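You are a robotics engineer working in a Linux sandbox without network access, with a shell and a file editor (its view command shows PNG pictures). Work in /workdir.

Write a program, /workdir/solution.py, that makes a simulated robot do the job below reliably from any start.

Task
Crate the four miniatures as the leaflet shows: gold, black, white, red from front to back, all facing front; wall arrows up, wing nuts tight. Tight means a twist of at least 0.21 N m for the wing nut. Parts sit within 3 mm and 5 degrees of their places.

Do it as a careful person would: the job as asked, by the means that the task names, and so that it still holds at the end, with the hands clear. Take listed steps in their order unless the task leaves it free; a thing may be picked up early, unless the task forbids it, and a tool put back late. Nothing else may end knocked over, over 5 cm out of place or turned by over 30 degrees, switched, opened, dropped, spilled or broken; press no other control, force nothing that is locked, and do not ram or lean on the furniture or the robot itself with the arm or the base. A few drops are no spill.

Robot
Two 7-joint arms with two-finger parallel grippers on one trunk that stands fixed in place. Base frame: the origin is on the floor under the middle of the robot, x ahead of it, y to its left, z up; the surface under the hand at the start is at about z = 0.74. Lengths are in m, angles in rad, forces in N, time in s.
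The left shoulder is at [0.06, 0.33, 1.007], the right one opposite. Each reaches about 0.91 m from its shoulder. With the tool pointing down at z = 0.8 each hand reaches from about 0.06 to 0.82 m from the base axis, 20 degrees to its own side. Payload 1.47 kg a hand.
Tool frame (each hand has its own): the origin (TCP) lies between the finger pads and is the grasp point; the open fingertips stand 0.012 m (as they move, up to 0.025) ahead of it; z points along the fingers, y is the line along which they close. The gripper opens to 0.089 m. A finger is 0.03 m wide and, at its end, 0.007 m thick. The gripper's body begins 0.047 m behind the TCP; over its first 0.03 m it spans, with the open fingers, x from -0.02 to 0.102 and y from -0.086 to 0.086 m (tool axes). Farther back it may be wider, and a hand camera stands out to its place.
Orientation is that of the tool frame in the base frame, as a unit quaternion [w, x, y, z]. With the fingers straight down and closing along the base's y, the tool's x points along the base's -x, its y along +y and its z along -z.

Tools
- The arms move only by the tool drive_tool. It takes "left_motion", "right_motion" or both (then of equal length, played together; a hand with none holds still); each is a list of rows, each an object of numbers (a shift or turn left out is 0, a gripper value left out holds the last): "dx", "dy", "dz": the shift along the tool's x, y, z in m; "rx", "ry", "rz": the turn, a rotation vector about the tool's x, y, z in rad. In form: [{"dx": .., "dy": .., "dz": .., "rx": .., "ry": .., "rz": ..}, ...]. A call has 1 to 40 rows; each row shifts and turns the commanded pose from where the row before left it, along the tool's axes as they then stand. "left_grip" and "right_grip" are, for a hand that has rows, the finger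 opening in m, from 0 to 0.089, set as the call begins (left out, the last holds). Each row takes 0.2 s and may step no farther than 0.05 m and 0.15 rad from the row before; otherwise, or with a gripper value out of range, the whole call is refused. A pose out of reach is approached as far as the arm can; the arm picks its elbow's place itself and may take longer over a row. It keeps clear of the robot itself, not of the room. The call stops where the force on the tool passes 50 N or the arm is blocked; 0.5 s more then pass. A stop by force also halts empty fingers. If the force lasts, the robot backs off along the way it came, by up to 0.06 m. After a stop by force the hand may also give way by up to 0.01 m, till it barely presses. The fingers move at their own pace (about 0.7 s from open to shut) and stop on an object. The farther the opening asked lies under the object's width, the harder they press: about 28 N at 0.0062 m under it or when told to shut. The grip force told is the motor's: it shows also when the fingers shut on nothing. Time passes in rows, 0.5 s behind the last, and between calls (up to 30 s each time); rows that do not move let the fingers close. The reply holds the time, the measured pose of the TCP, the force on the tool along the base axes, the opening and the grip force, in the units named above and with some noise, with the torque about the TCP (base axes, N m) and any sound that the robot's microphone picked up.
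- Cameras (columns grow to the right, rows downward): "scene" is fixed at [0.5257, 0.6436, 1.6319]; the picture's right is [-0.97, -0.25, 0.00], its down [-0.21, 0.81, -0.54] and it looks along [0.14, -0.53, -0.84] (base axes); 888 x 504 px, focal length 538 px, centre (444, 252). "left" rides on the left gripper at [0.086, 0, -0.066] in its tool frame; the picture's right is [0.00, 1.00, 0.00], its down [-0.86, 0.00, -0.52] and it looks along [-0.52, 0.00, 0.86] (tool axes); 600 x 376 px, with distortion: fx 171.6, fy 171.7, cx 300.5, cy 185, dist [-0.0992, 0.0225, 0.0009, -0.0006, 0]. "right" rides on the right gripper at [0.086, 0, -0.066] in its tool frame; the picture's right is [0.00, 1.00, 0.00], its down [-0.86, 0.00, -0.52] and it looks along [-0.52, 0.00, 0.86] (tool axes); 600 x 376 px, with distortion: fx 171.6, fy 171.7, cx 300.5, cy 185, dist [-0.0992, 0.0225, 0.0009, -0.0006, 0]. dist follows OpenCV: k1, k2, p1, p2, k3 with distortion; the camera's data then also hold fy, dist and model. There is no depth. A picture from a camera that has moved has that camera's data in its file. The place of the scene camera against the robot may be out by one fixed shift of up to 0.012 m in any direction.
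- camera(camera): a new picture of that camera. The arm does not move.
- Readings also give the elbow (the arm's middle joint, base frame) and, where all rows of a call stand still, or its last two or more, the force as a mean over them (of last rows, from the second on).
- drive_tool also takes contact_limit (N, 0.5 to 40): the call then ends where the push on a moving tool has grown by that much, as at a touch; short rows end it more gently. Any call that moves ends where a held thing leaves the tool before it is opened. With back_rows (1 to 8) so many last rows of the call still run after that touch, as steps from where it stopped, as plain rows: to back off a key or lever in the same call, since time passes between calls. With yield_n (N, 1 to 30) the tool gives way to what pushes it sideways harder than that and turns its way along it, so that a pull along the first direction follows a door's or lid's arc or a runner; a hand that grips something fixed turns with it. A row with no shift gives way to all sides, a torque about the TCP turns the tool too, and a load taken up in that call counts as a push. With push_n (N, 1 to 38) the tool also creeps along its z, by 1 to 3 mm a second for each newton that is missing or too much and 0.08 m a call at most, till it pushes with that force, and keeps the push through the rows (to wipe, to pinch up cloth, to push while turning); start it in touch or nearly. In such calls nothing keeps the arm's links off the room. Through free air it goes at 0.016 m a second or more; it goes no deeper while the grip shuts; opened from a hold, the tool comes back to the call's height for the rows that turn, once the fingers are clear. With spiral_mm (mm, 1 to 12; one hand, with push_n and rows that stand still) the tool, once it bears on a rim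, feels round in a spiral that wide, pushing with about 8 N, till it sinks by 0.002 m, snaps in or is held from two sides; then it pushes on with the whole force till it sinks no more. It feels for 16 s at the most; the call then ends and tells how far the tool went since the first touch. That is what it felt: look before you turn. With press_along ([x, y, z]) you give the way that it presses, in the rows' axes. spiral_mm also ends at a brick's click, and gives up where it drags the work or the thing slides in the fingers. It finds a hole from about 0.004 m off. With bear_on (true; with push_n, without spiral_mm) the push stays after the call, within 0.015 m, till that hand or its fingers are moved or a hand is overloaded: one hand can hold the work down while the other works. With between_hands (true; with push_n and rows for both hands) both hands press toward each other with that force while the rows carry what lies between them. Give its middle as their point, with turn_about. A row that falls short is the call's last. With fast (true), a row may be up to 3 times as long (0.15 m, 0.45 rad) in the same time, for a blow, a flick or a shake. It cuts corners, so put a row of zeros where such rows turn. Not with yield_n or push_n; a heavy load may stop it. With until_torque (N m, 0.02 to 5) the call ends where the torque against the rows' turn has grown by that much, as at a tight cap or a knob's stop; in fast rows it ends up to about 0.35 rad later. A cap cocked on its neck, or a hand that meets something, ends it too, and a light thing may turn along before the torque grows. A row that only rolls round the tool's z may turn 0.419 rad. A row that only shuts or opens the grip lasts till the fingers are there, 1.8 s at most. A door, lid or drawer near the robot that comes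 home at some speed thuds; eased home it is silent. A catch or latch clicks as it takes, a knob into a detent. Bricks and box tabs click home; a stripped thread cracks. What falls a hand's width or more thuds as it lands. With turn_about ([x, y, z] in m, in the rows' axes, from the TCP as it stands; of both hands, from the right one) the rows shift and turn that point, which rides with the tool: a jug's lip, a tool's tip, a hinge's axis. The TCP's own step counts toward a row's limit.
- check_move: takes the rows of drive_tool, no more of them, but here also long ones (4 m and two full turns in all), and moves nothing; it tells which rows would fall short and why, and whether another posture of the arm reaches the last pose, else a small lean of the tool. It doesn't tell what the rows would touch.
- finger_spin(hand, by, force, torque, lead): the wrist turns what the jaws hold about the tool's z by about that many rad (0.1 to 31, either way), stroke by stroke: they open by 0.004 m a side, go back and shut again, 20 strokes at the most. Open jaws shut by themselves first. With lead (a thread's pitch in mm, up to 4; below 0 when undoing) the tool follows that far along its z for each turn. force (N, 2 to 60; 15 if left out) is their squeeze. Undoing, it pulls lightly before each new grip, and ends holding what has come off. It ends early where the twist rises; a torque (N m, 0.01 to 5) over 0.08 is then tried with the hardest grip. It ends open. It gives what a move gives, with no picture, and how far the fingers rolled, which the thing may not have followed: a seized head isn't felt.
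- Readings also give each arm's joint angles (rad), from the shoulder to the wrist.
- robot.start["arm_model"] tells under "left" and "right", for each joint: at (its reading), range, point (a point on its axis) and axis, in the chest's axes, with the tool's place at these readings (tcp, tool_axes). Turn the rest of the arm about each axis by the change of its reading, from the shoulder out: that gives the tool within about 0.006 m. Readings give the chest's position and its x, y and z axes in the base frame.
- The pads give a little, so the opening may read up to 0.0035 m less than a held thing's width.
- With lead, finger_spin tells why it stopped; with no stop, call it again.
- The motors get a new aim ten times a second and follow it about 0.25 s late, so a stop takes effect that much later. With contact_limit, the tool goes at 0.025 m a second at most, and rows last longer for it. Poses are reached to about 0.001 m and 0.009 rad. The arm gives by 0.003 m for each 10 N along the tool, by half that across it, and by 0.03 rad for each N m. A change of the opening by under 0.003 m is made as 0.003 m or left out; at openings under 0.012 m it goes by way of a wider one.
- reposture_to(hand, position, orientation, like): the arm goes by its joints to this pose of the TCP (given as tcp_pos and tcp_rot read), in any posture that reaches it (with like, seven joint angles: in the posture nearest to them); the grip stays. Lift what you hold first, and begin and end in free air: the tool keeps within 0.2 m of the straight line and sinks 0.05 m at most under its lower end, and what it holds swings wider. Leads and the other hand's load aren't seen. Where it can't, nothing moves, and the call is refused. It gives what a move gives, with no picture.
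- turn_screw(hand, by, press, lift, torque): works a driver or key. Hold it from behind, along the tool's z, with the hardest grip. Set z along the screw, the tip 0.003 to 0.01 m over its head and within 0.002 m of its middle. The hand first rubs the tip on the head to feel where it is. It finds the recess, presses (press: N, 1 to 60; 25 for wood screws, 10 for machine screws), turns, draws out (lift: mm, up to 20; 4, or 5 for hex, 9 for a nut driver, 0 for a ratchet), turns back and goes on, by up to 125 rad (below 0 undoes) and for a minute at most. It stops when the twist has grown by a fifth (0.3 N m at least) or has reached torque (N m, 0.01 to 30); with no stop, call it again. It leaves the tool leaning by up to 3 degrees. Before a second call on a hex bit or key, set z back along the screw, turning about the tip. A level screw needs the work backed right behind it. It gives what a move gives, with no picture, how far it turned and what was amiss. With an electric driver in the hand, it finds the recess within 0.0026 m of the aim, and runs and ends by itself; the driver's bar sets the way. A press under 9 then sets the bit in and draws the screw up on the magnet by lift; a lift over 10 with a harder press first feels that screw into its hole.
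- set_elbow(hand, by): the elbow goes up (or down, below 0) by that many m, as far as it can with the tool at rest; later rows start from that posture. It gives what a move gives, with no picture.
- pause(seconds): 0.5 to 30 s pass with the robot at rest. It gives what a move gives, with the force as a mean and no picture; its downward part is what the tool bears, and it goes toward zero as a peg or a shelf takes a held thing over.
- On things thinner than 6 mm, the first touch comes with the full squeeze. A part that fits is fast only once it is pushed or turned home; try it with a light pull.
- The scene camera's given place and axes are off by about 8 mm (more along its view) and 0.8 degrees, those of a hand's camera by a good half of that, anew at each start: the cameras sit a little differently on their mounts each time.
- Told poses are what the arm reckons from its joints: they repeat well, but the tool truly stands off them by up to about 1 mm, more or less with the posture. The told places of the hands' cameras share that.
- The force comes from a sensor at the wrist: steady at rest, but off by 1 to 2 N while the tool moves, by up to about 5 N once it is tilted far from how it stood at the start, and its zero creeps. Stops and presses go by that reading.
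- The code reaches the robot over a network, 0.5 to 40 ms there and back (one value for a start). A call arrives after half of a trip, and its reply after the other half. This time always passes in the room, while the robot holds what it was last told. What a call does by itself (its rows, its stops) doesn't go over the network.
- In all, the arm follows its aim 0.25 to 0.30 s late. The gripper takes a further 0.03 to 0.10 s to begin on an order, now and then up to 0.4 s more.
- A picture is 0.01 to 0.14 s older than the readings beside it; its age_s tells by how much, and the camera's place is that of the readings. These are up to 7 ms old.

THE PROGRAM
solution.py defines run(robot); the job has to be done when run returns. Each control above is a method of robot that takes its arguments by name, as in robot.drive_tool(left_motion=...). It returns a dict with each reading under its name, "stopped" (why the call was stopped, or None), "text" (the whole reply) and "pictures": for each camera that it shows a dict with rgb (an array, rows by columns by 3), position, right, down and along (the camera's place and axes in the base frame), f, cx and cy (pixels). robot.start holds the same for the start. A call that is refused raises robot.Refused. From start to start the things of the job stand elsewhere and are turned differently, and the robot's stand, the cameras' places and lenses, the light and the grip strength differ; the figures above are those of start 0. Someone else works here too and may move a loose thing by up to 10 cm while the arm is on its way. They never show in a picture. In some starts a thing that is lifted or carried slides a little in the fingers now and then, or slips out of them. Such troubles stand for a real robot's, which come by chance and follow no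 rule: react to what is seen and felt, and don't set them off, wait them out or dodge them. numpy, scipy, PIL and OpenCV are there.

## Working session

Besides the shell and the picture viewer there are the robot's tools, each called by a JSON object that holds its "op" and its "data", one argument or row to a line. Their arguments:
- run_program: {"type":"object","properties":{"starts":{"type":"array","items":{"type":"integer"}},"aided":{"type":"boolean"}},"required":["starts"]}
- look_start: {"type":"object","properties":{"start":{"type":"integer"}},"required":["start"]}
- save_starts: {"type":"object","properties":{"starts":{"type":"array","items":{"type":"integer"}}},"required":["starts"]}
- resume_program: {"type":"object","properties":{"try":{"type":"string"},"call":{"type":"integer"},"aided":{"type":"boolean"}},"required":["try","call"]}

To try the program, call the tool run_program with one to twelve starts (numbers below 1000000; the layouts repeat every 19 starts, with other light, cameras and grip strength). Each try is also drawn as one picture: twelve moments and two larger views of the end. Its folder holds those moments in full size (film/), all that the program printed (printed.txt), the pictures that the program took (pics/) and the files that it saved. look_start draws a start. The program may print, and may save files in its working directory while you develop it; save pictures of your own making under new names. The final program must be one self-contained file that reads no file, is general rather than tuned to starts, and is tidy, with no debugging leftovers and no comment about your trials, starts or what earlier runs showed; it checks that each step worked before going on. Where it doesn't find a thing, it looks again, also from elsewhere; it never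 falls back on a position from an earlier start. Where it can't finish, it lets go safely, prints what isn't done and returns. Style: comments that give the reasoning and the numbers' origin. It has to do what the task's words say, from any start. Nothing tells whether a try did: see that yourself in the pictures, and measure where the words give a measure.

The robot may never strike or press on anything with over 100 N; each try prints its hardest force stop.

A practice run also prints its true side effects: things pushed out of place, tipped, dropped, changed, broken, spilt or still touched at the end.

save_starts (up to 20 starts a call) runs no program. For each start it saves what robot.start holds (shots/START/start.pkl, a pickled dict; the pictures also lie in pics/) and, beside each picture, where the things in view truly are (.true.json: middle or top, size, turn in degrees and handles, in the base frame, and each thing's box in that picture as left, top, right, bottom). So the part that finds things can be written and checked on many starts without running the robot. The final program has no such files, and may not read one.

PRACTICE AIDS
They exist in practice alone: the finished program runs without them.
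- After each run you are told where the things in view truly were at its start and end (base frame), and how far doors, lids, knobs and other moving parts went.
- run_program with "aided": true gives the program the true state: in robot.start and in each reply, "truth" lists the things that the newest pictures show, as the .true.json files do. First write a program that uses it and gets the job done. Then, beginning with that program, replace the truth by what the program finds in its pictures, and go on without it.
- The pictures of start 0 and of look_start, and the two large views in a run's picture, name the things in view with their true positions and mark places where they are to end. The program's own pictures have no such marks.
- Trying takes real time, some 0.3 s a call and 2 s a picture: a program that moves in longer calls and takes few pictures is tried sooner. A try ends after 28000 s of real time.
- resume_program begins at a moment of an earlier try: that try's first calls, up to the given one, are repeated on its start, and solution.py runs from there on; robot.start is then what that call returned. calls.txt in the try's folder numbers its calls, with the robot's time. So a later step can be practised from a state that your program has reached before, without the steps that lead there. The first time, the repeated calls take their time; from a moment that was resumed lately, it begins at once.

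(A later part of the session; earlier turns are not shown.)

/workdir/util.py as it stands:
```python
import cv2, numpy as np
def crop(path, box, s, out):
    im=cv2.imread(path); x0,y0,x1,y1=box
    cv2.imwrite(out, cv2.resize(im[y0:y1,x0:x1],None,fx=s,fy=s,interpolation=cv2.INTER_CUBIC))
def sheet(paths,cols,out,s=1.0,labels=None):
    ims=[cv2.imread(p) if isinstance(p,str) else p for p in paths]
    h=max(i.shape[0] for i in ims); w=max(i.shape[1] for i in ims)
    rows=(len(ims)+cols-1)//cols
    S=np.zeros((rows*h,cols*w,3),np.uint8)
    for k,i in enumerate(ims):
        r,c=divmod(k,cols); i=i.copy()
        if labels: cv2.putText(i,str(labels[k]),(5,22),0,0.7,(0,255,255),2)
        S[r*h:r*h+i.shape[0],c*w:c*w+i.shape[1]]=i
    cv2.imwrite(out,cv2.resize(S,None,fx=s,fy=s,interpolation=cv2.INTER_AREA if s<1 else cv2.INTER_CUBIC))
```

View /workdir/v/a.png

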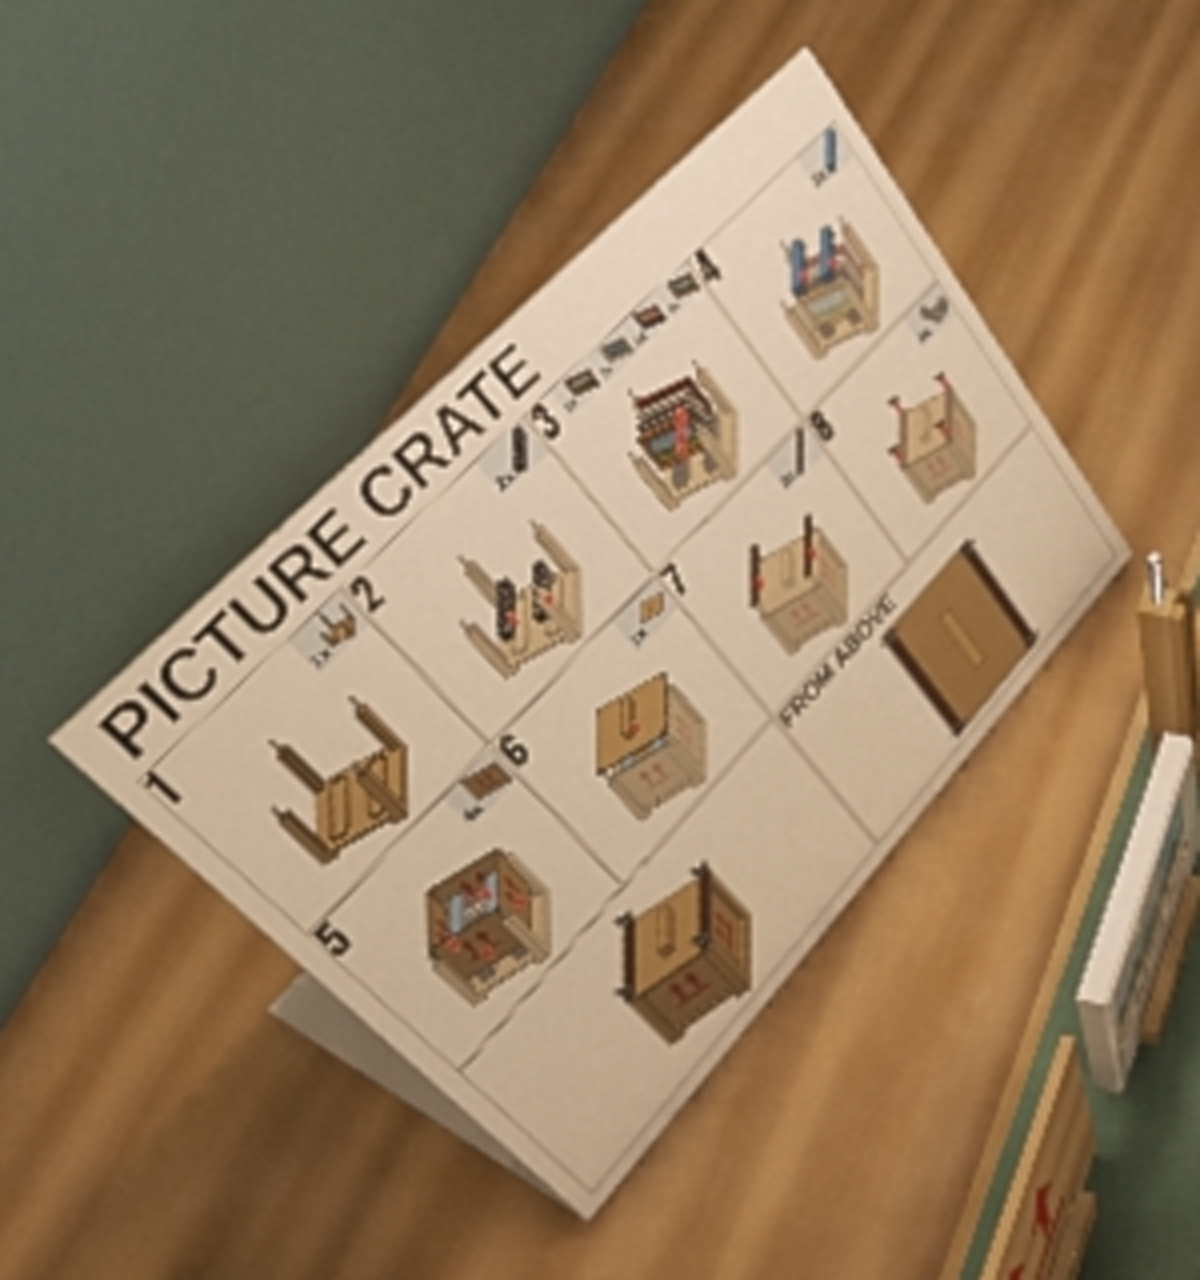

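View /workdir/v/b.png

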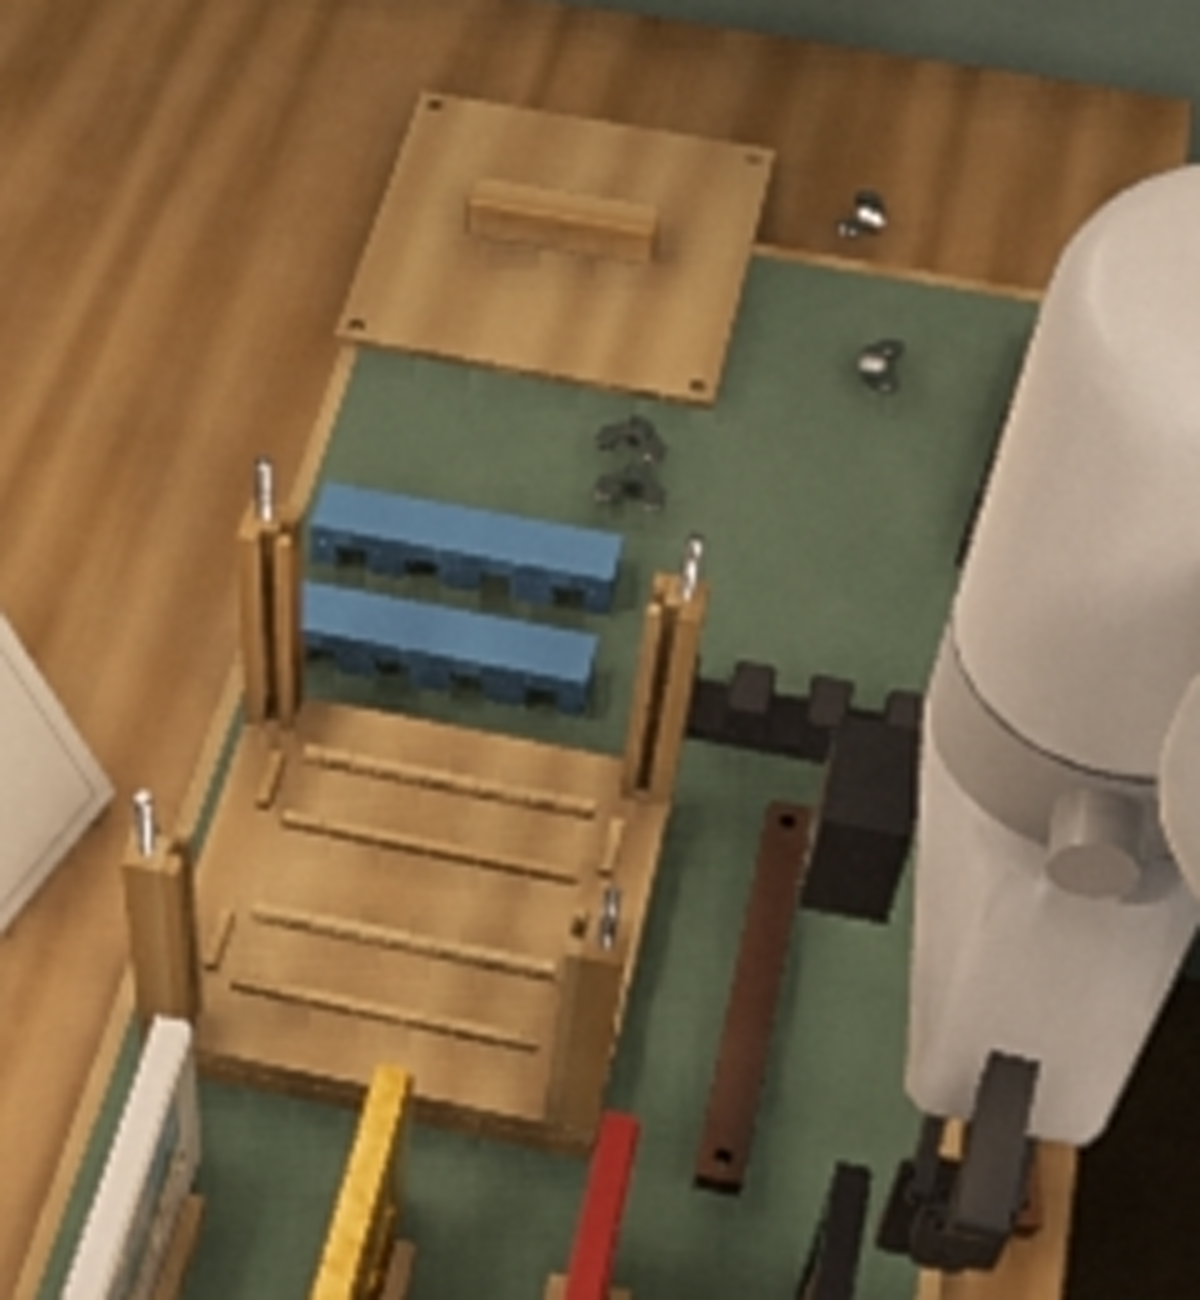

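View /workdir/v/c.png

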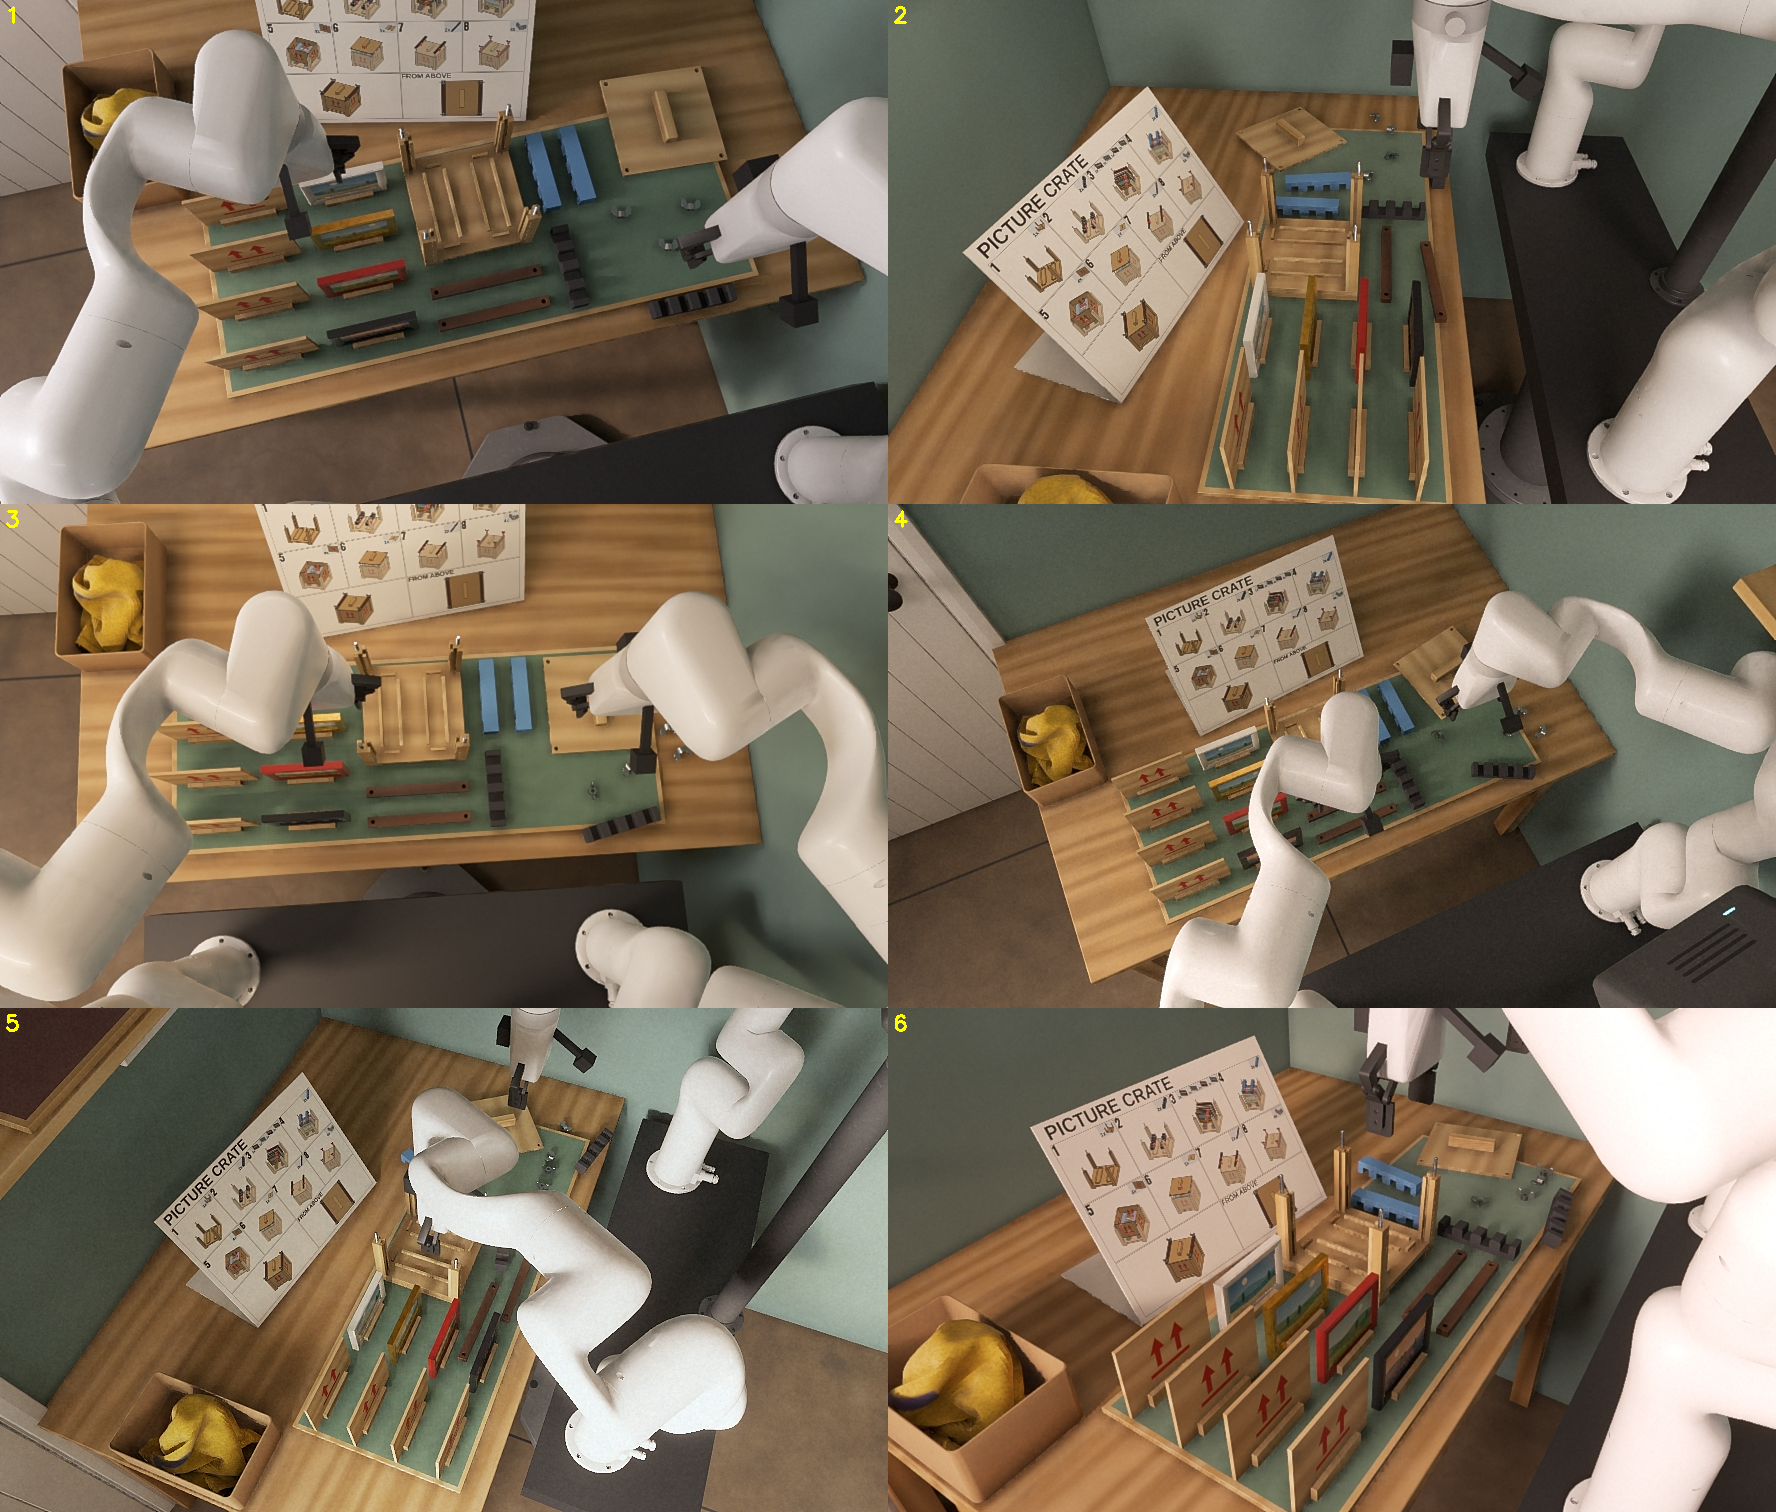

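```bash
cd /workdir; python3 -c "
import json,pickle
for s in range(19):
    seen={}
    for c in ['scene','left','right']:
        for t in json.load(open(f'shots/{s}/pics/000_{c}.true.json'))['things']:
            seen[(t['name'],tuple(t['centre']))]=t
    d=pickle.load(open(f'shots/{s}/start.pkl','rb'))
    print('START',s,d['left_tcp_pos'],d['left_tcp_rot'],d['right_tcp_pos'],d['right_tcp_rot'],d['chest position'],d['pictures']['scene']['position'],d['pictures']['scene']['f'],d['pictures']['left']['f'])
    o=''
    for k in sorted(seen):
        t=seen[k]; 
        if 'miniature' in k[0] or 'wall' in k[0]:
            if k[0][:4] not in('gold',): continue
        o+=' %s %s y%g t%g;'%(t['name'],t['centre'],t['yaw'],t['tilt'])
        ex=set(t)-{'name','centre','size','yaw','tilt','foot_top_z','box'}
        if ex: o+=str({e:t[e] for e in ex})
    print(o)
"
```

```text
START 0 [0.4472, 0.2277, 1.017] [0.0, 0.0, 1.0, 0.0] [0.3629, -0.1473, 1.0999] [0.0, -0.001, 1.0, 0.0] [0.0001, 0.0002, 1.007] [0.5257 0.6436 1.6319] 537.7 171.6
 black foam comb [0.428, -0.275, 0.762] y-7 t0; black foam comb [0.492, -0.1, 0.762] y-90 t0; blue foam comb [0.657, -0.158, 0.761] y-90 t0; blue foam comb [0.657, -0.1, 0.761] y-90 t0; crate lid [0.656, -0.368, 0.763] y90 t0; gold framed miniature [0.617, 0.22, 0.794] y-90 t0; lid batten [0.408, 0.026, 0.754] y14 t16; lid batten [0.499, 0.035, 0.755] y0 t0; wing nut [0.599, -0.244, 0.756] y169 t90;
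START 1 [0.5794, 0.3092, 1.0135] [0.001, -0.001, 1.0, 0.0] [0.3585, -0.1569, 1.0917] [0.0, -0.001, 1.0, 0.0] [-0.0001, -0.0001, 1.0071] [0.2327 0.1857 1.8466] 692.4 171.6
 black foam comb [0.344, -0.225, 0.753] y-1 t0; black foam comb [0.442, -0.05, 0.762] y-90 t0; blue foam comb [0.607, -0.108, 0.761] y-90 t0; blue foam comb [0.607, -0.05, 0.761] y-90 t0; crate lid [0.656, -0.276, 0.763] y-94 t0; gold framed miniature [0.567, 0.27, 0.794] y-90 t0; lid batten [0.397, 0.085, 0.755] y0 t0; lid batten [0.449, 0.085, 0.755] y0 t0; wing nut [0.512, -0.158, 0.756] y74 t90;
START 2 [0.3664, 0.139, 1.1143] [0.0, 0.0, 1.0, 0.001] [0.3391, -0.1955, 1.1155] [0.0, 0.0, 1.0, 0.0] [-0.0, -0.0001, 1.0069] [0.4439 0.7473 1.5246] 612.8 171.6
 black foam comb [0.295, -0.313, 0.753] y2 t0; black foam comb [0.392, -0.15, 0.762] y-90 t0; blue foam comb [0.537, -0.228, 0.761] y-81 t0; blue foam comb [0.557, -0.15, 0.761] y-90 t0; crate lid [0.613, -0.395, 0.763] y41 t0; gold framed miniature [0.517, 0.17, 0.794] y-90 t0; lid batten [0.319, 0.022, 0.755] y6 t0; lid batten [0.399, -0.015, 0.755] y0 t0; wing nut [0.425, -0.5, 0.747] y120 t90;
START 3 [0.4512, 0.1023, 1.0129] [0.0, 0.0, 1.0, 0.0] [0.4133, -0.2913, 1.0445] [0.0, -0.001, 1.0, -0.002] [0.0, -0.0001, 1.0069] [ 0.217  -0.0437  1.8447] 642.1 171.6
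 black foam comb [0.265, -0.362, 0.762] y-166 t0; black foam comb [0.342, -0.15, 0.762] y-90 t0; blue foam comb [0.507, -0.208, 0.761] y-90 t0; blue foam comb [0.507, -0.15, 0.761] y-90 t0; crate lid [0.487, -0.345, 0.763] y-90 t0; gold framed miniature [0.467, 0.17, 0.794] y-90 t0; lid batten [0.297, -0.015, 0.755] y0 t0; lid batten [0.349, -0.015, 0.755] y0 t0; wing nut [0.431, -0.471, 0.747] y-83 t90;
START 4 [0.3675, 0.135, 1.0768] [0.001, 0.001, 1.0, 0.001] [0.4374, -0.1523, 1.0463] [-0.001, 0.001, 1.0, 0.001] [-0.0001, -0.0001, 1.007] [0.0123 0.3171 2.1319] 692.4 171.6
 black foam comb [0.375, -0.251, 0.762] y-27 t0; black foam comb [0.442, -0.05, 0.762] y-90 t0; blue foam comb [0.607, -0.108, 0.761] y-90 t0; blue foam comb [0.607, -0.05, 0.761] y-90 t0; crate lid [0.645, -0.261, 0.763] y12 t0; gold framed miniature [0.567, 0.27, 0.794] y-90 t0; lid batten [0.397, 0.085, 0.755] y0 t0; lid batten [0.449, 0.085, 0.755] y0 t0; wing nut [0.51, -0.165, 0.755] y-162 t90;
START 5 [0.4218, 0.1893, 1.05] [-0.001, 0.0, 1.0, 0.001] [0.3778, -0.1016, 1.1133] [0.0, -0.001, 1.0, 0.0] [-0.0002, -0.0001, 1.0069] [0.1765 0.776  1.9877] 692.4 171.6
 black foam comb [0.245, -0.308, 0.759] y165 t12; black foam comb [0.356, 0.002, 0.762] y11 t0; blue foam comb [0.507, -0.05, 0.761] y-90 t0; blue foam comb [0.583, -0.114, 0.761] y-113 t0; crate lid [0.48, -0.302, 0.763] y125 t0; gold framed miniature [0.467, 0.27, 0.794] y-90 t0; lid batten [0.297, 0.085, 0.755] y0 t0; lid batten [0.344, 0.193, 0.755] y-2 t0; wing nut [0.327, -0.17, 0.758] y0 t0;
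START 6 [0.4262, 0.1809, 1.0677] [0.001, -0.001, 1.0, 0.0] [0.3792, -0.1009, 1.0799] [0.001, 0.001, 1.0, -0.001] [-0.0, -0.0, 1.007] [0.0778 0.8239 1.3994] 692.4 171.6
 black foam comb [0.305, -0.177, 0.76] y12 t18; black foam comb [0.392, -0.05, 0.762] y-90 t0; blue foam comb [0.557, -0.05, 0.761] y-90 t0; blue foam comb [0.606, -0.146, 0.761] y81 t0; crate lid [0.53, -0.335, 0.763] y105 t0; gold framed miniature [0.517, 0.27, 0.794] y-90 t0; lid batten [0.347, 0.085, 0.755] y0 t0; lid batten [0.399, 0.085, 0.755] y0 t0; wing nut [0.374, -0.283, 0.756] y78 t90;
START 7 [0.3662, 0.1384, 1.0786] [0.0, 0.0, 1.0, 0.0] [0.3537, -0.1666, 1.1176] [-0.001, 0.0, 1.0, 0.001] [0.0001, -0.0001, 1.0072] [0.3747 0.5938 1.7062] 567.5 171.6
 black foam comb [0.492, -0.158, 0.762] y-90 t0; black foam comb [0.492, -0.1, 0.762] y-90 t0; blue foam comb [0.657, -0.158, 0.761] y-90 t0; blue foam comb [0.657, -0.1, 0.761] y-90 t0; crate lid [0.716, -0.33, 0.763] y103 t0; gold framed miniature [0.617, 0.22, 0.794] y-90 t0; lid batten [0.447, 0.035, 0.755] y0 t0; lid batten [0.499, 0.035, 0.755] y0 t0; wing nut [0.583, -0.402, 0.748] y-106 t84;
START 8 [0.4411, 0.1407, 1.0629] [0.0, -0.001, 1.0, 0.0] [0.4309, -0.1694, 1.0532] [0.001, 0.0, 1.0, -0.001] [-0.0, -0.0, 1.007] [-0.0197  0.0108  1.4751] 354.9 171.6
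 black foam comb [0.342, -0.158, 0.762] y-90 t0; black foam comb [0.342, -0.1, 0.762] y-90 t0; blue foam comb [0.5, -0.177, 0.761] y94 t0; blue foam comb [0.507, -0.1, 0.761] y-90 t0; crate lid [0.492, -0.326, 0.763] y-102 t0; gold framed miniature [0.467, 0.22, 0.794] y-90 t0; lid batten [0.275, 0.224, 0.755] y-179 t0; lid batten [0.349, 0.035, 0.755] y0 t0; wing nut [0.331, -0.426, 0.747] y81 t90;
START 9 [0.4214, 0.1913, 1.0201] [0.0, 0.0, 1.0, 0.0] [0.3386, -0.1957, 1.1151] [0.0, 0.001, 1.0, 0.0] [-0.0001, -0.0, 1.0069] [0.6294 0.8303 1.5652] 547.5 171.6
 black foam comb [0.542, -0.108, 0.762] y-90 t0; black foam comb [0.542, -0.05, 0.762] y-90 t0; blue foam comb [0.501, -0.321, 0.761] y17 t0; blue foam comb [0.707, -0.05, 0.761] y-90 t0; crate lid [0.782, -0.266, 0.763] y-149 t0; gold framed miniature [0.667, 0.27, 0.794] y-90 t0; lid batten [0.475, 0.075, 0.755] y-1 t0; lid batten [0.54, 0.101, 0.755] y166 t0; wing nut [0.575, -0.176, 0.756] y94 t90;
START 10 [0.409, 0.2165, 1.0299] [0.0, -0.001, 1.0, 0.0] [0.3725, -0.1219, 1.0936] [0.0, 0.0, 1.0, 0.0] [-0.0001, 0.0001, 1.007] [0.013  1.041  1.5697] 692.4 171.6
 black foam comb [0.392, -0.158, 0.762] y-90 t0; black foam comb [0.392, -0.1, 0.762] y-90 t0; blue foam comb [0.557, -0.158, 0.761] y-90 t0; blue foam comb [0.557, -0.1, 0.761] y-90 t0; crate lid [0.518, -0.389, 0.763] y-100 t0; gold framed miniature [0.517, 0.22, 0.794] y-90 t0; lid batten [0.304, 0.111, 0.752] y173 t21; lid batten [0.399, 0.035, 0.755] y0 t0; wing nut [0.488, -0.223, 0.756] y170 t90;
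START 11 [0.4319, 0.1667, 1.0334] [0.0, 0.0, 1.0, 0.0] [0.3699, -0.1284, 1.1045] [0.0, -0.001, 1.0, 0.0] [-0.0002, -0.0, 1.007] [0.2292 0.784  1.5494] 627.5 171.6
 black foam comb [0.442, -0.05, 0.762] y-90 t0; black foam comb [0.595, -0.104, 0.762] y-92 t0; blue foam comb [0.386, -0.216, 0.761] y20 t0; blue foam comb [0.638, -0.051, 0.761] y84 t0; crate lid [0.63, -0.319, 0.763] y-78 t0; gold framed miniature [0.567, 0.27, 0.794] y-90 t0; lid batten [0.397, 0.085, 0.755] y0 t0; lid batten [0.449, 0.085, 0.755] y0 t0; wing nut [0.613, -0.184, 0.756] y-103 t90;
START 12 [0.4303, 0.172, 1.0695] [0.0, -0.001, 1.0, 0.0] [0.392, -0.2457, 1.082] [0.0, -0.001, 1.0, 0.0] [-0.0, -0.0001, 1.007] [0.3138 0.6848 1.4718] 568.6 171.6
 black foam comb [0.442, -0.208, 0.762] y-90 t0; black foam comb [0.442, -0.15, 0.762] y-90 t0; blue foam comb [0.607, -0.208, 0.761] y-90 t0; blue foam comb [0.607, -0.15, 0.761] y-90 t0; crate lid [0.587, -0.345, 0.763] y-90 t0; gold framed miniature [0.567, 0.17, 0.794] y-90 t0; lid batten [0.397, -0.015, 0.755] y0 t0; lid batten [0.449, -0.015, 0.755] y0 t0; wing nut [0.456, -0.365, 0.756] y10 t90;
START 13 [0.3573, 0.1601, 1.1132] [0.0, 0.0, 1.0, 0.0] [0.4277, -0.1768, 1.031] [0.0, 0.0, 1.0, 0.0] [0.0001, -0.0001, 1.0069] [0.214  0.8743 1.3971] 630.7 171.6
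 black foam comb [0.345, -0.11, 0.762] y89 t0; black foam comb [0.392, -0.05, 0.762] y-90 t0; blue foam comb [0.557, -0.108, 0.761] y-90 t0; blue foam comb [0.557, -0.05, 0.761] y-90 t0; crate lid [0.623, -0.267, 0.763] y1 t0; gold framed miniature [0.517, 0.27, 0.794] y-90 t0; lid batten [0.314, 0.068, 0.755] y-159 t0; lid batten [0.399, 0.085, 0.755] y0 t0; wing nut [0.391, -0.357, 0.746] y48 t90;
START 14 [0.3726, 0.1201, 1.1189] [0.0, 0.0, 1.0, 0.001] [0.36, -0.1533, 1.0955] [0.001, 0.0, 1.0, 0.001] [0.0, -0.0, 1.0068] [0.2712 0.7896 1.4843] 623.8 171.6
 black foam comb [0.442, -0.158, 0.762] y-90 t0; black foam comb [0.442, -0.1, 0.762] y-90 t0; blue foam comb [0.607, -0.158, 0.761] y-90 t0; blue foam comb [0.607, -0.1, 0.761] y-90 t0; crate lid [0.662, -0.337, 0.763] y118 t0; gold framed miniature [0.567, 0.22, 0.794] y-90 t0; lid batten [0.397, 0.035, 0.755] y0 t0; lid batten [0.449, 0.035, 0.755] y0 t0; wing nut [0.484, -0.305, 0.755] y-56 t90;
START 15 [0.3578, 0.1593, 1.1128] [0.0, -0.001, 1.0, 0.0] [0.3787, -0.0998, 1.1094] [0.0, 0.0, 1.0, 0.001] [-0.0001, -0.0, 1.0069] [0.204  1.154  1.6151] 692.4 171.6
 black foam comb [0.331, -0.143, 0.753] y8 t90; black foam comb [0.442, -0.05, 0.762] y-90 t0; blue foam comb [0.607, -0.108, 0.761] y-90 t0; blue foam comb [0.656, -0.059, 0.761] y-93 t0; crate lid [0.637, -0.244, 0.763] y16 t0; gold framed miniature [0.567, 0.27, 0.794] y-90 t0; lid batten [0.397, 0.085, 0.755] y0 t0; lid batten [0.471, 0.097, 0.755] y179 t0; wing nut [0.441, -0.199, 0.756] y-151 t90;
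START 16 [0.4331, 0.2534, 1.0306] [0.001, -0.002, 1.0, 0.0] [0.4251, -0.1831, 1.0651] [0.0, 0.001, 1.0, 0.0] [-0.0001, 0.0001, 1.007] [0.4152 0.3844 1.7812] 530.5 171.6
 black foam comb [0.492, -0.108, 0.762] y-90 t0; black foam comb [0.492, -0.05, 0.762] y-90 t0; blue foam comb [0.657, -0.108, 0.761] y-90 t0; blue foam comb [0.682, -0.044, 0.761] y-97 t0; crate lid [0.604, -0.26, 0.763] y175 t0; gold framed miniature [0.617, 0.27, 0.794] y-90 t0; lid batten [0.447, 0.085, 0.755] y0 t0; lid batten [0.499, 0.085, 0.755] y0 t0; wing nut [0.477, -0.17, 0.758] y0 t0;
START 17 [0.4307, 0.1697, 1.0311] [0.0, 0.0, 1.0, 0.0] [0.3581, -0.1575, 1.1055] [0.001, 0.001, 1.0, 0.001] [0.0001, -0.0001, 1.007] [0.2067 0.7155 1.5093] 601.2 171.6
 black foam comb [0.356, -0.262, 0.761] y-21 t13; black foam comb [0.442, -0.1, 0.762] y-90 t0; blue foam comb [0.562, -0.197, 0.761] y-54 t0; blue foam comb [0.607, -0.1, 0.761] y-90 t0; crate lid [0.581, -0.411, 0.762] y113 t4; gold framed miniature [0.567, 0.22, 0.794] y-90 t0; lid batten [0.397, 0.035, 0.755] y0 t0; lid batten [0.449, 0.035, 0.755] y0 t0; wing nut [0.427, -0.22, 0.758] y0 t0;
START 18 [0.4031, 0.2276, 1.0969] [0.0, 0.0, 1.0, 0.0] [0.3709, -0.1259, 1.1134] [0.0, 0.0, 1.0, 0.0] [0.0002, -0.0001, 1.007] [0.4633 0.7612 1.6045] 561.4 171.6
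 black foam comb [0.492, -0.108, 0.762] y-90 t0; black foam comb [0.492, -0.05, 0.762] y-90 t0; blue foam comb [0.657, -0.05, 0.761] y-90 t0; blue foam comb [0.692, -0.118, 0.761] y-91 t0; crate lid [0.711, -0.309, 0.763] y-110 t0; gold framed miniature [0.617, 0.27, 0.794] y-90 t0; lid batten [0.403, 0.165, 0.753] y-170 t16; lid batten [0.499, 0.085, 0.755] y0 t0; wing nut [0.478, -0.203, 0.755] y69 t90;
```

```bash
cd /workdir; python3 -c "
from util import *
sheet([f'shots/{i}/pics/000_scene.png' for i in range(7,13)],2,'v/c.png',1,list(range(7,13)))
sheet([f'shots/{i}/pics/000_scene.png' for i in range(13,19)],2,'v/d.png',1,list(range(13,19)))
"
```

```text
(no output)
```

View /workdir/v/c.png

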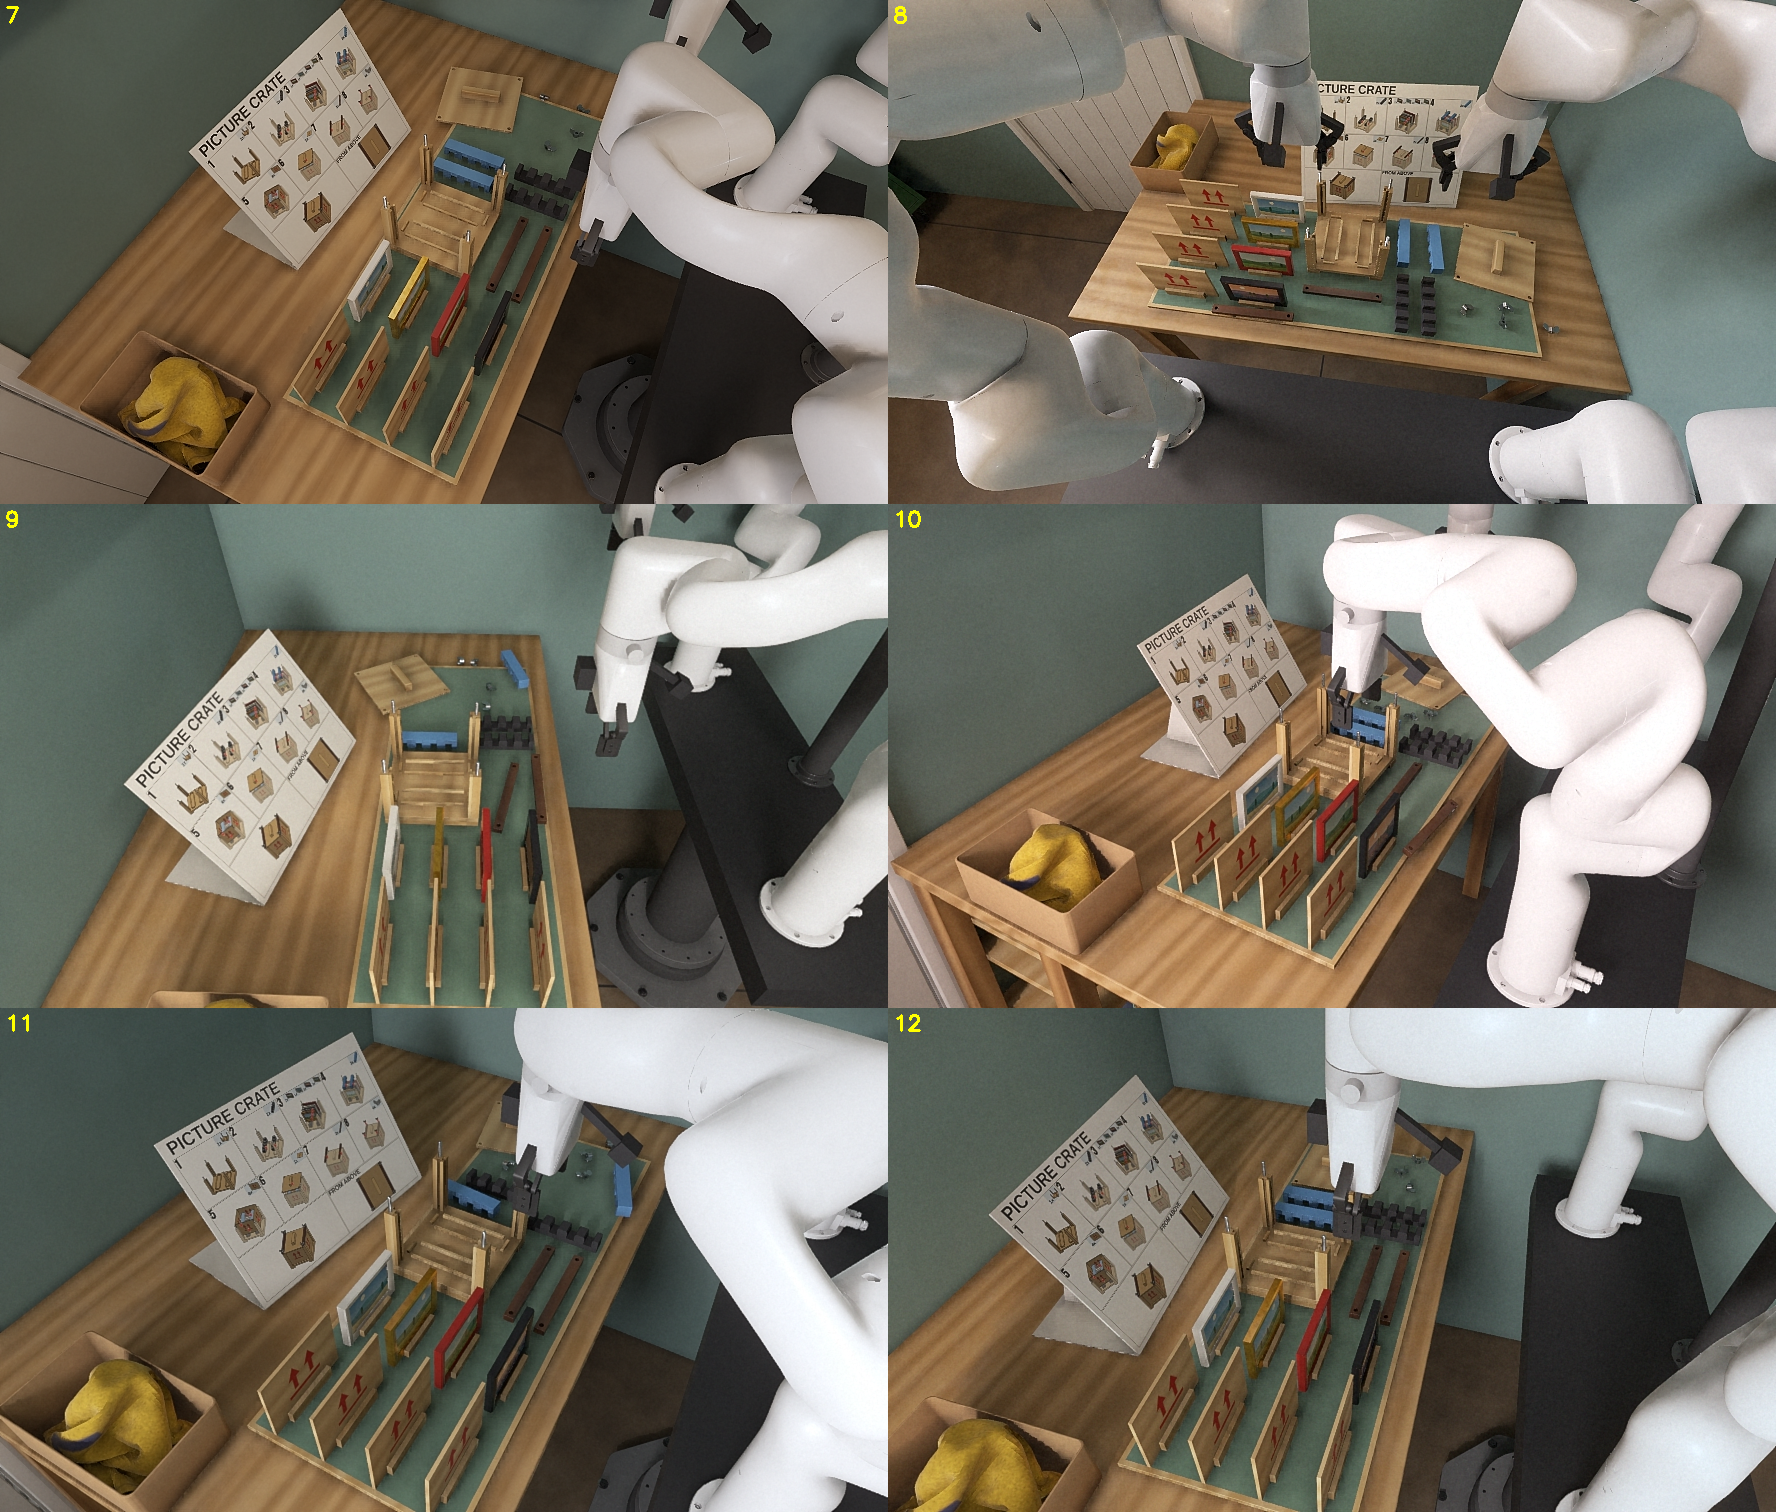

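View /workdir/v/d.png

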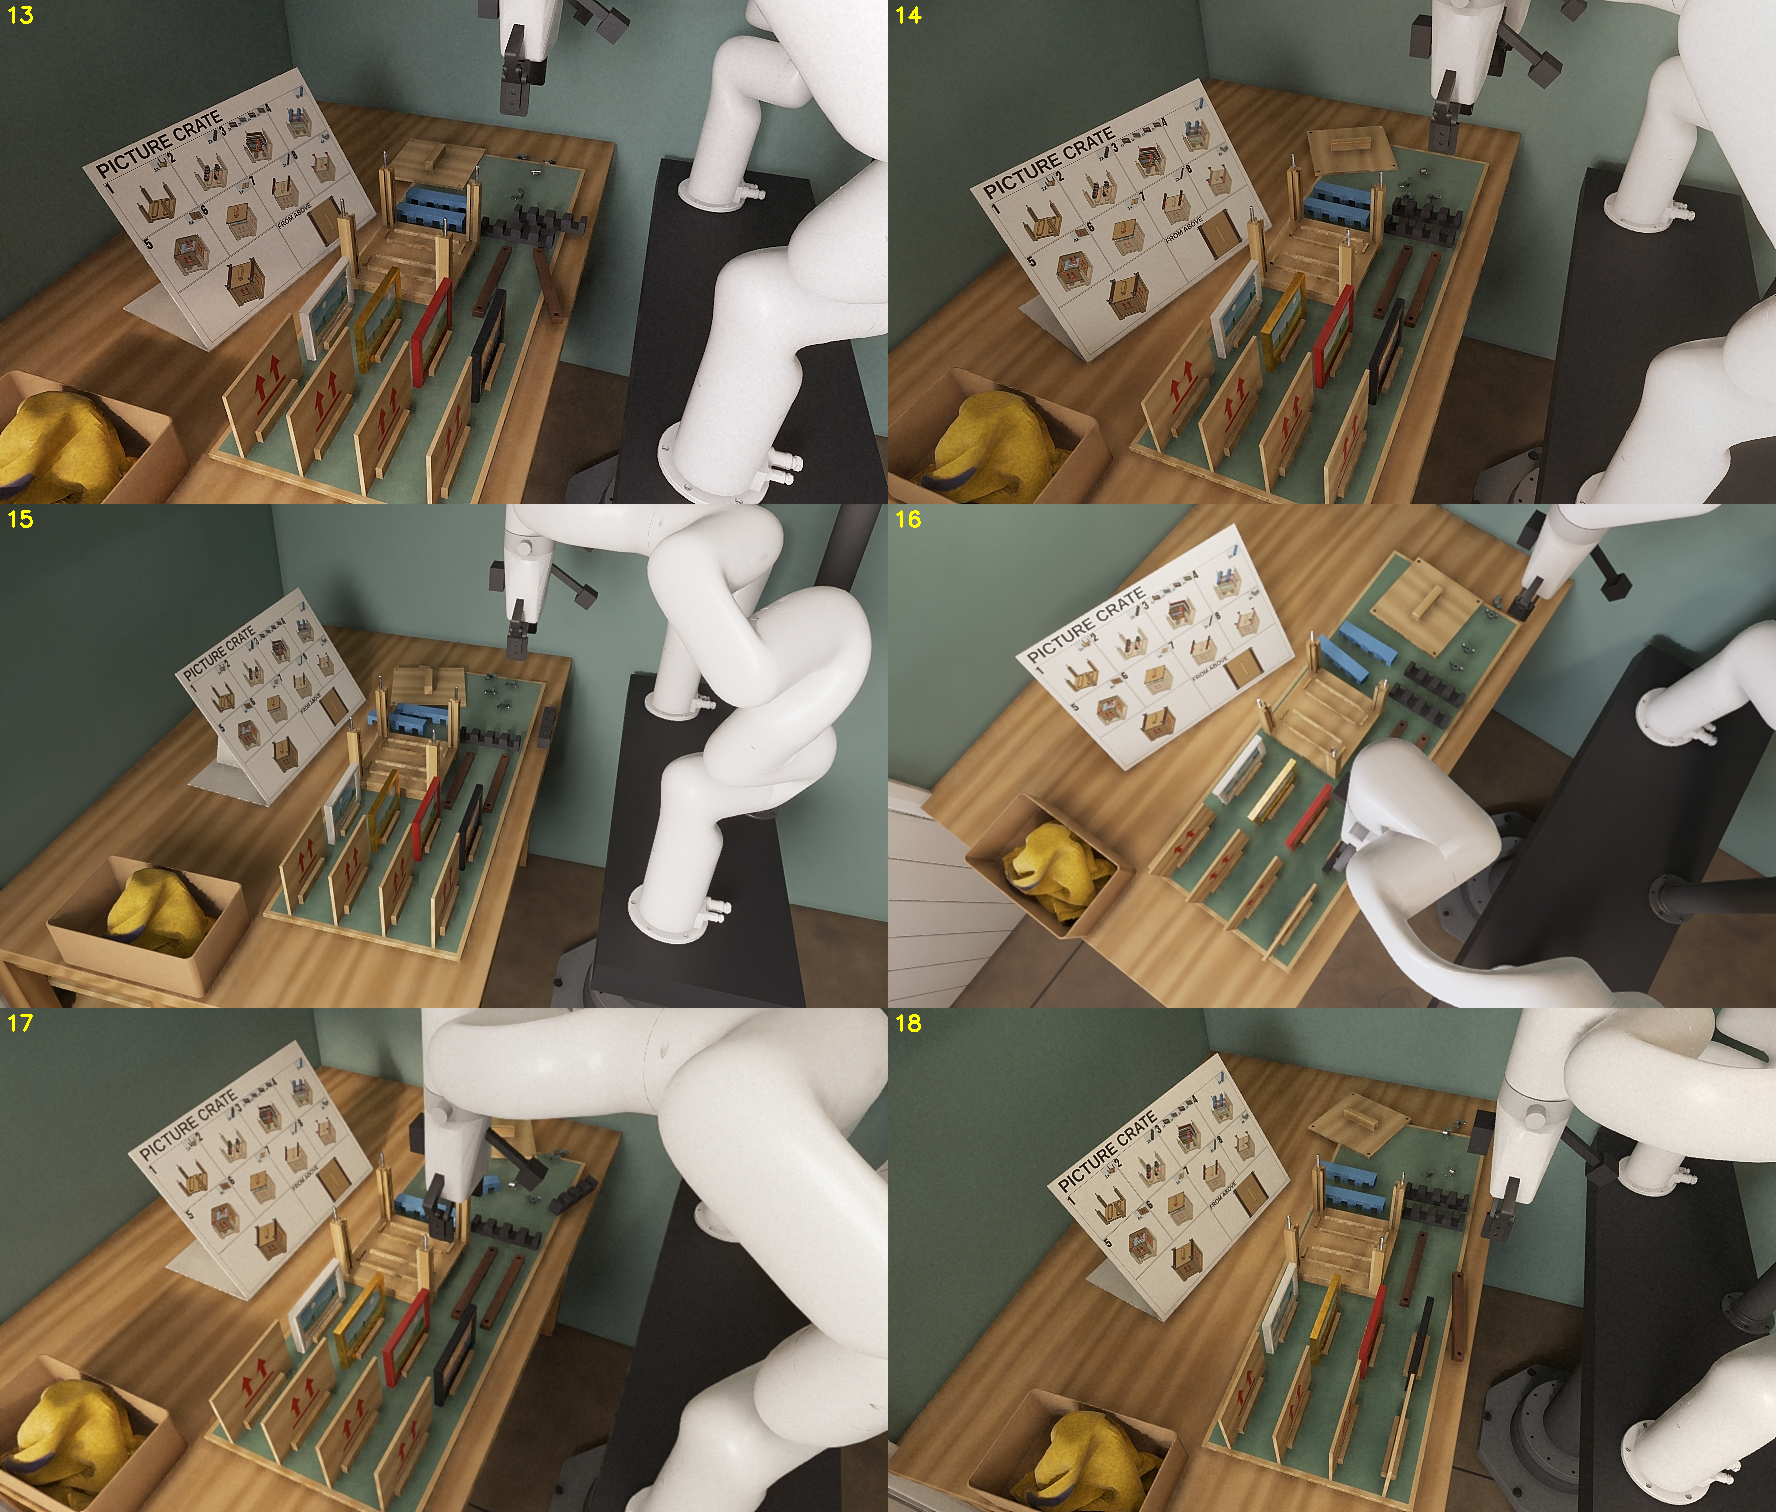

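```bash
cd /workdir; mkdir -p src; cat > src/x_base.py <<'E'
import numpy as np, cv2, time, pickle, os, sys
from scipy.spatial.transform import Rotation as Rot
DOWN=np.array([[-1.,0,0],[0,1,0],[0,0,-1]])
def Rz(a): return Rot.from_rotvec([0,0,a]).as_matrix()
def Ry(a): return Rot.from_rotvec([0,a,0]).as_matrix()
def Rx(a): return Rot.from_rotvec([a,0,0]).as_matrix()
def q2R(q): return Rot.from_quat([q[1],q[2],q[3],q[0]]).as_matrix()
class B:
    def __init__(s,robot):
        s.r=robot; s.last=robot.start; s.n=0
    def pose(s,h): return np.array(s.last[h+'_tcp_pos']),q2R(s.last[h+'_tcp_rot'])
    def rows(s,h,p,R,step=0.04,rstep=0.14):
        p0,R0=s.pose(h); p=np.array(p,float)
        rv=Rot.from_matrix(R0.T@R).as_rotvec()
        n=int(max(1,np.ceil(np.linalg.norm(p-p0)/step),np.ceil(np.linalg.norm(rv)/rstep)))
        out=[];Rc=R0
        for i in range(n):
            d=Rc.T@(p-p0)/n
            out.append(dict(zip(('dx','dy','dz','rx','ry','rz'),map(float,list(d)+list(rv/n)))))
            Rc=Rc@Rot.from_rotvec(rv/n).as_matrix()
        return out
    def go(s,h,p,R,grip=None,step=0.04,**kw):
        a={h+'_motion':s.rows(h,p,R,step)}
        if grip is not None:a[h+'_grip']=grip
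        t=time.time()
        s.last=s.r.drive_tool(**a,**kw)
        q,Rq=s.pose(h)
        print('go',h,np.round(p,4),'err mm',np.round((q-p)*1000,1),'deg',np.round(np.degrees(Rot.from_matrix(Rq@R.T).as_rotvec()),2),s.last['stopped'],'t',s.last['time'],'real %.1f'%(time.time()-t),list(s.last.get('pictures',{})),s.last[h+'_joint angles'])
        return s.last
    def pic(s,c):
        t=time.time()
        r=s.r.camera(camera=c); s.n+=1
        print('pic',c,'real %.1f'%(time.time()-t),r.get('time'),list(r))
        return r['pictures'][c]
E
cat > src/x1.py <<'E'
def run(robot):
    print(os.getcwd(), os.listdir('.'), os.path.exists('/workdir/util.py'), [m for m in dir(robot) if not m.startswith('_')])
    b=B(robot)
    b.go('right',[0.5,-0.33,0.88],DOWN); print(b.last['text']); b.pic('right')
    b.go('left',[0.62,0.035,0.95],DOWN); b.pic('left')
    b.go('left',[0.72,0.12,1.08],Ry(-0.3)@DOWN); b.pic('left')
    b.go('left',[0.80,0.04,1.02],Ry(-0.45)@DOWN); b.pic('left')
    b.go('left',[0.78,0.17,1.02],Ry(-0.45)@DOWN); b.pic('left')
    b.go('left',[0.5,0.3,1.0],DOWN); b.pic('left')
    b.go('right',[0.6,-0.25,0.80],DOWN); b.pic('right')
    b.pic('scene')
E
cat src/x_base.py src/x1.py > solution.py
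```

```text
(no output)
```

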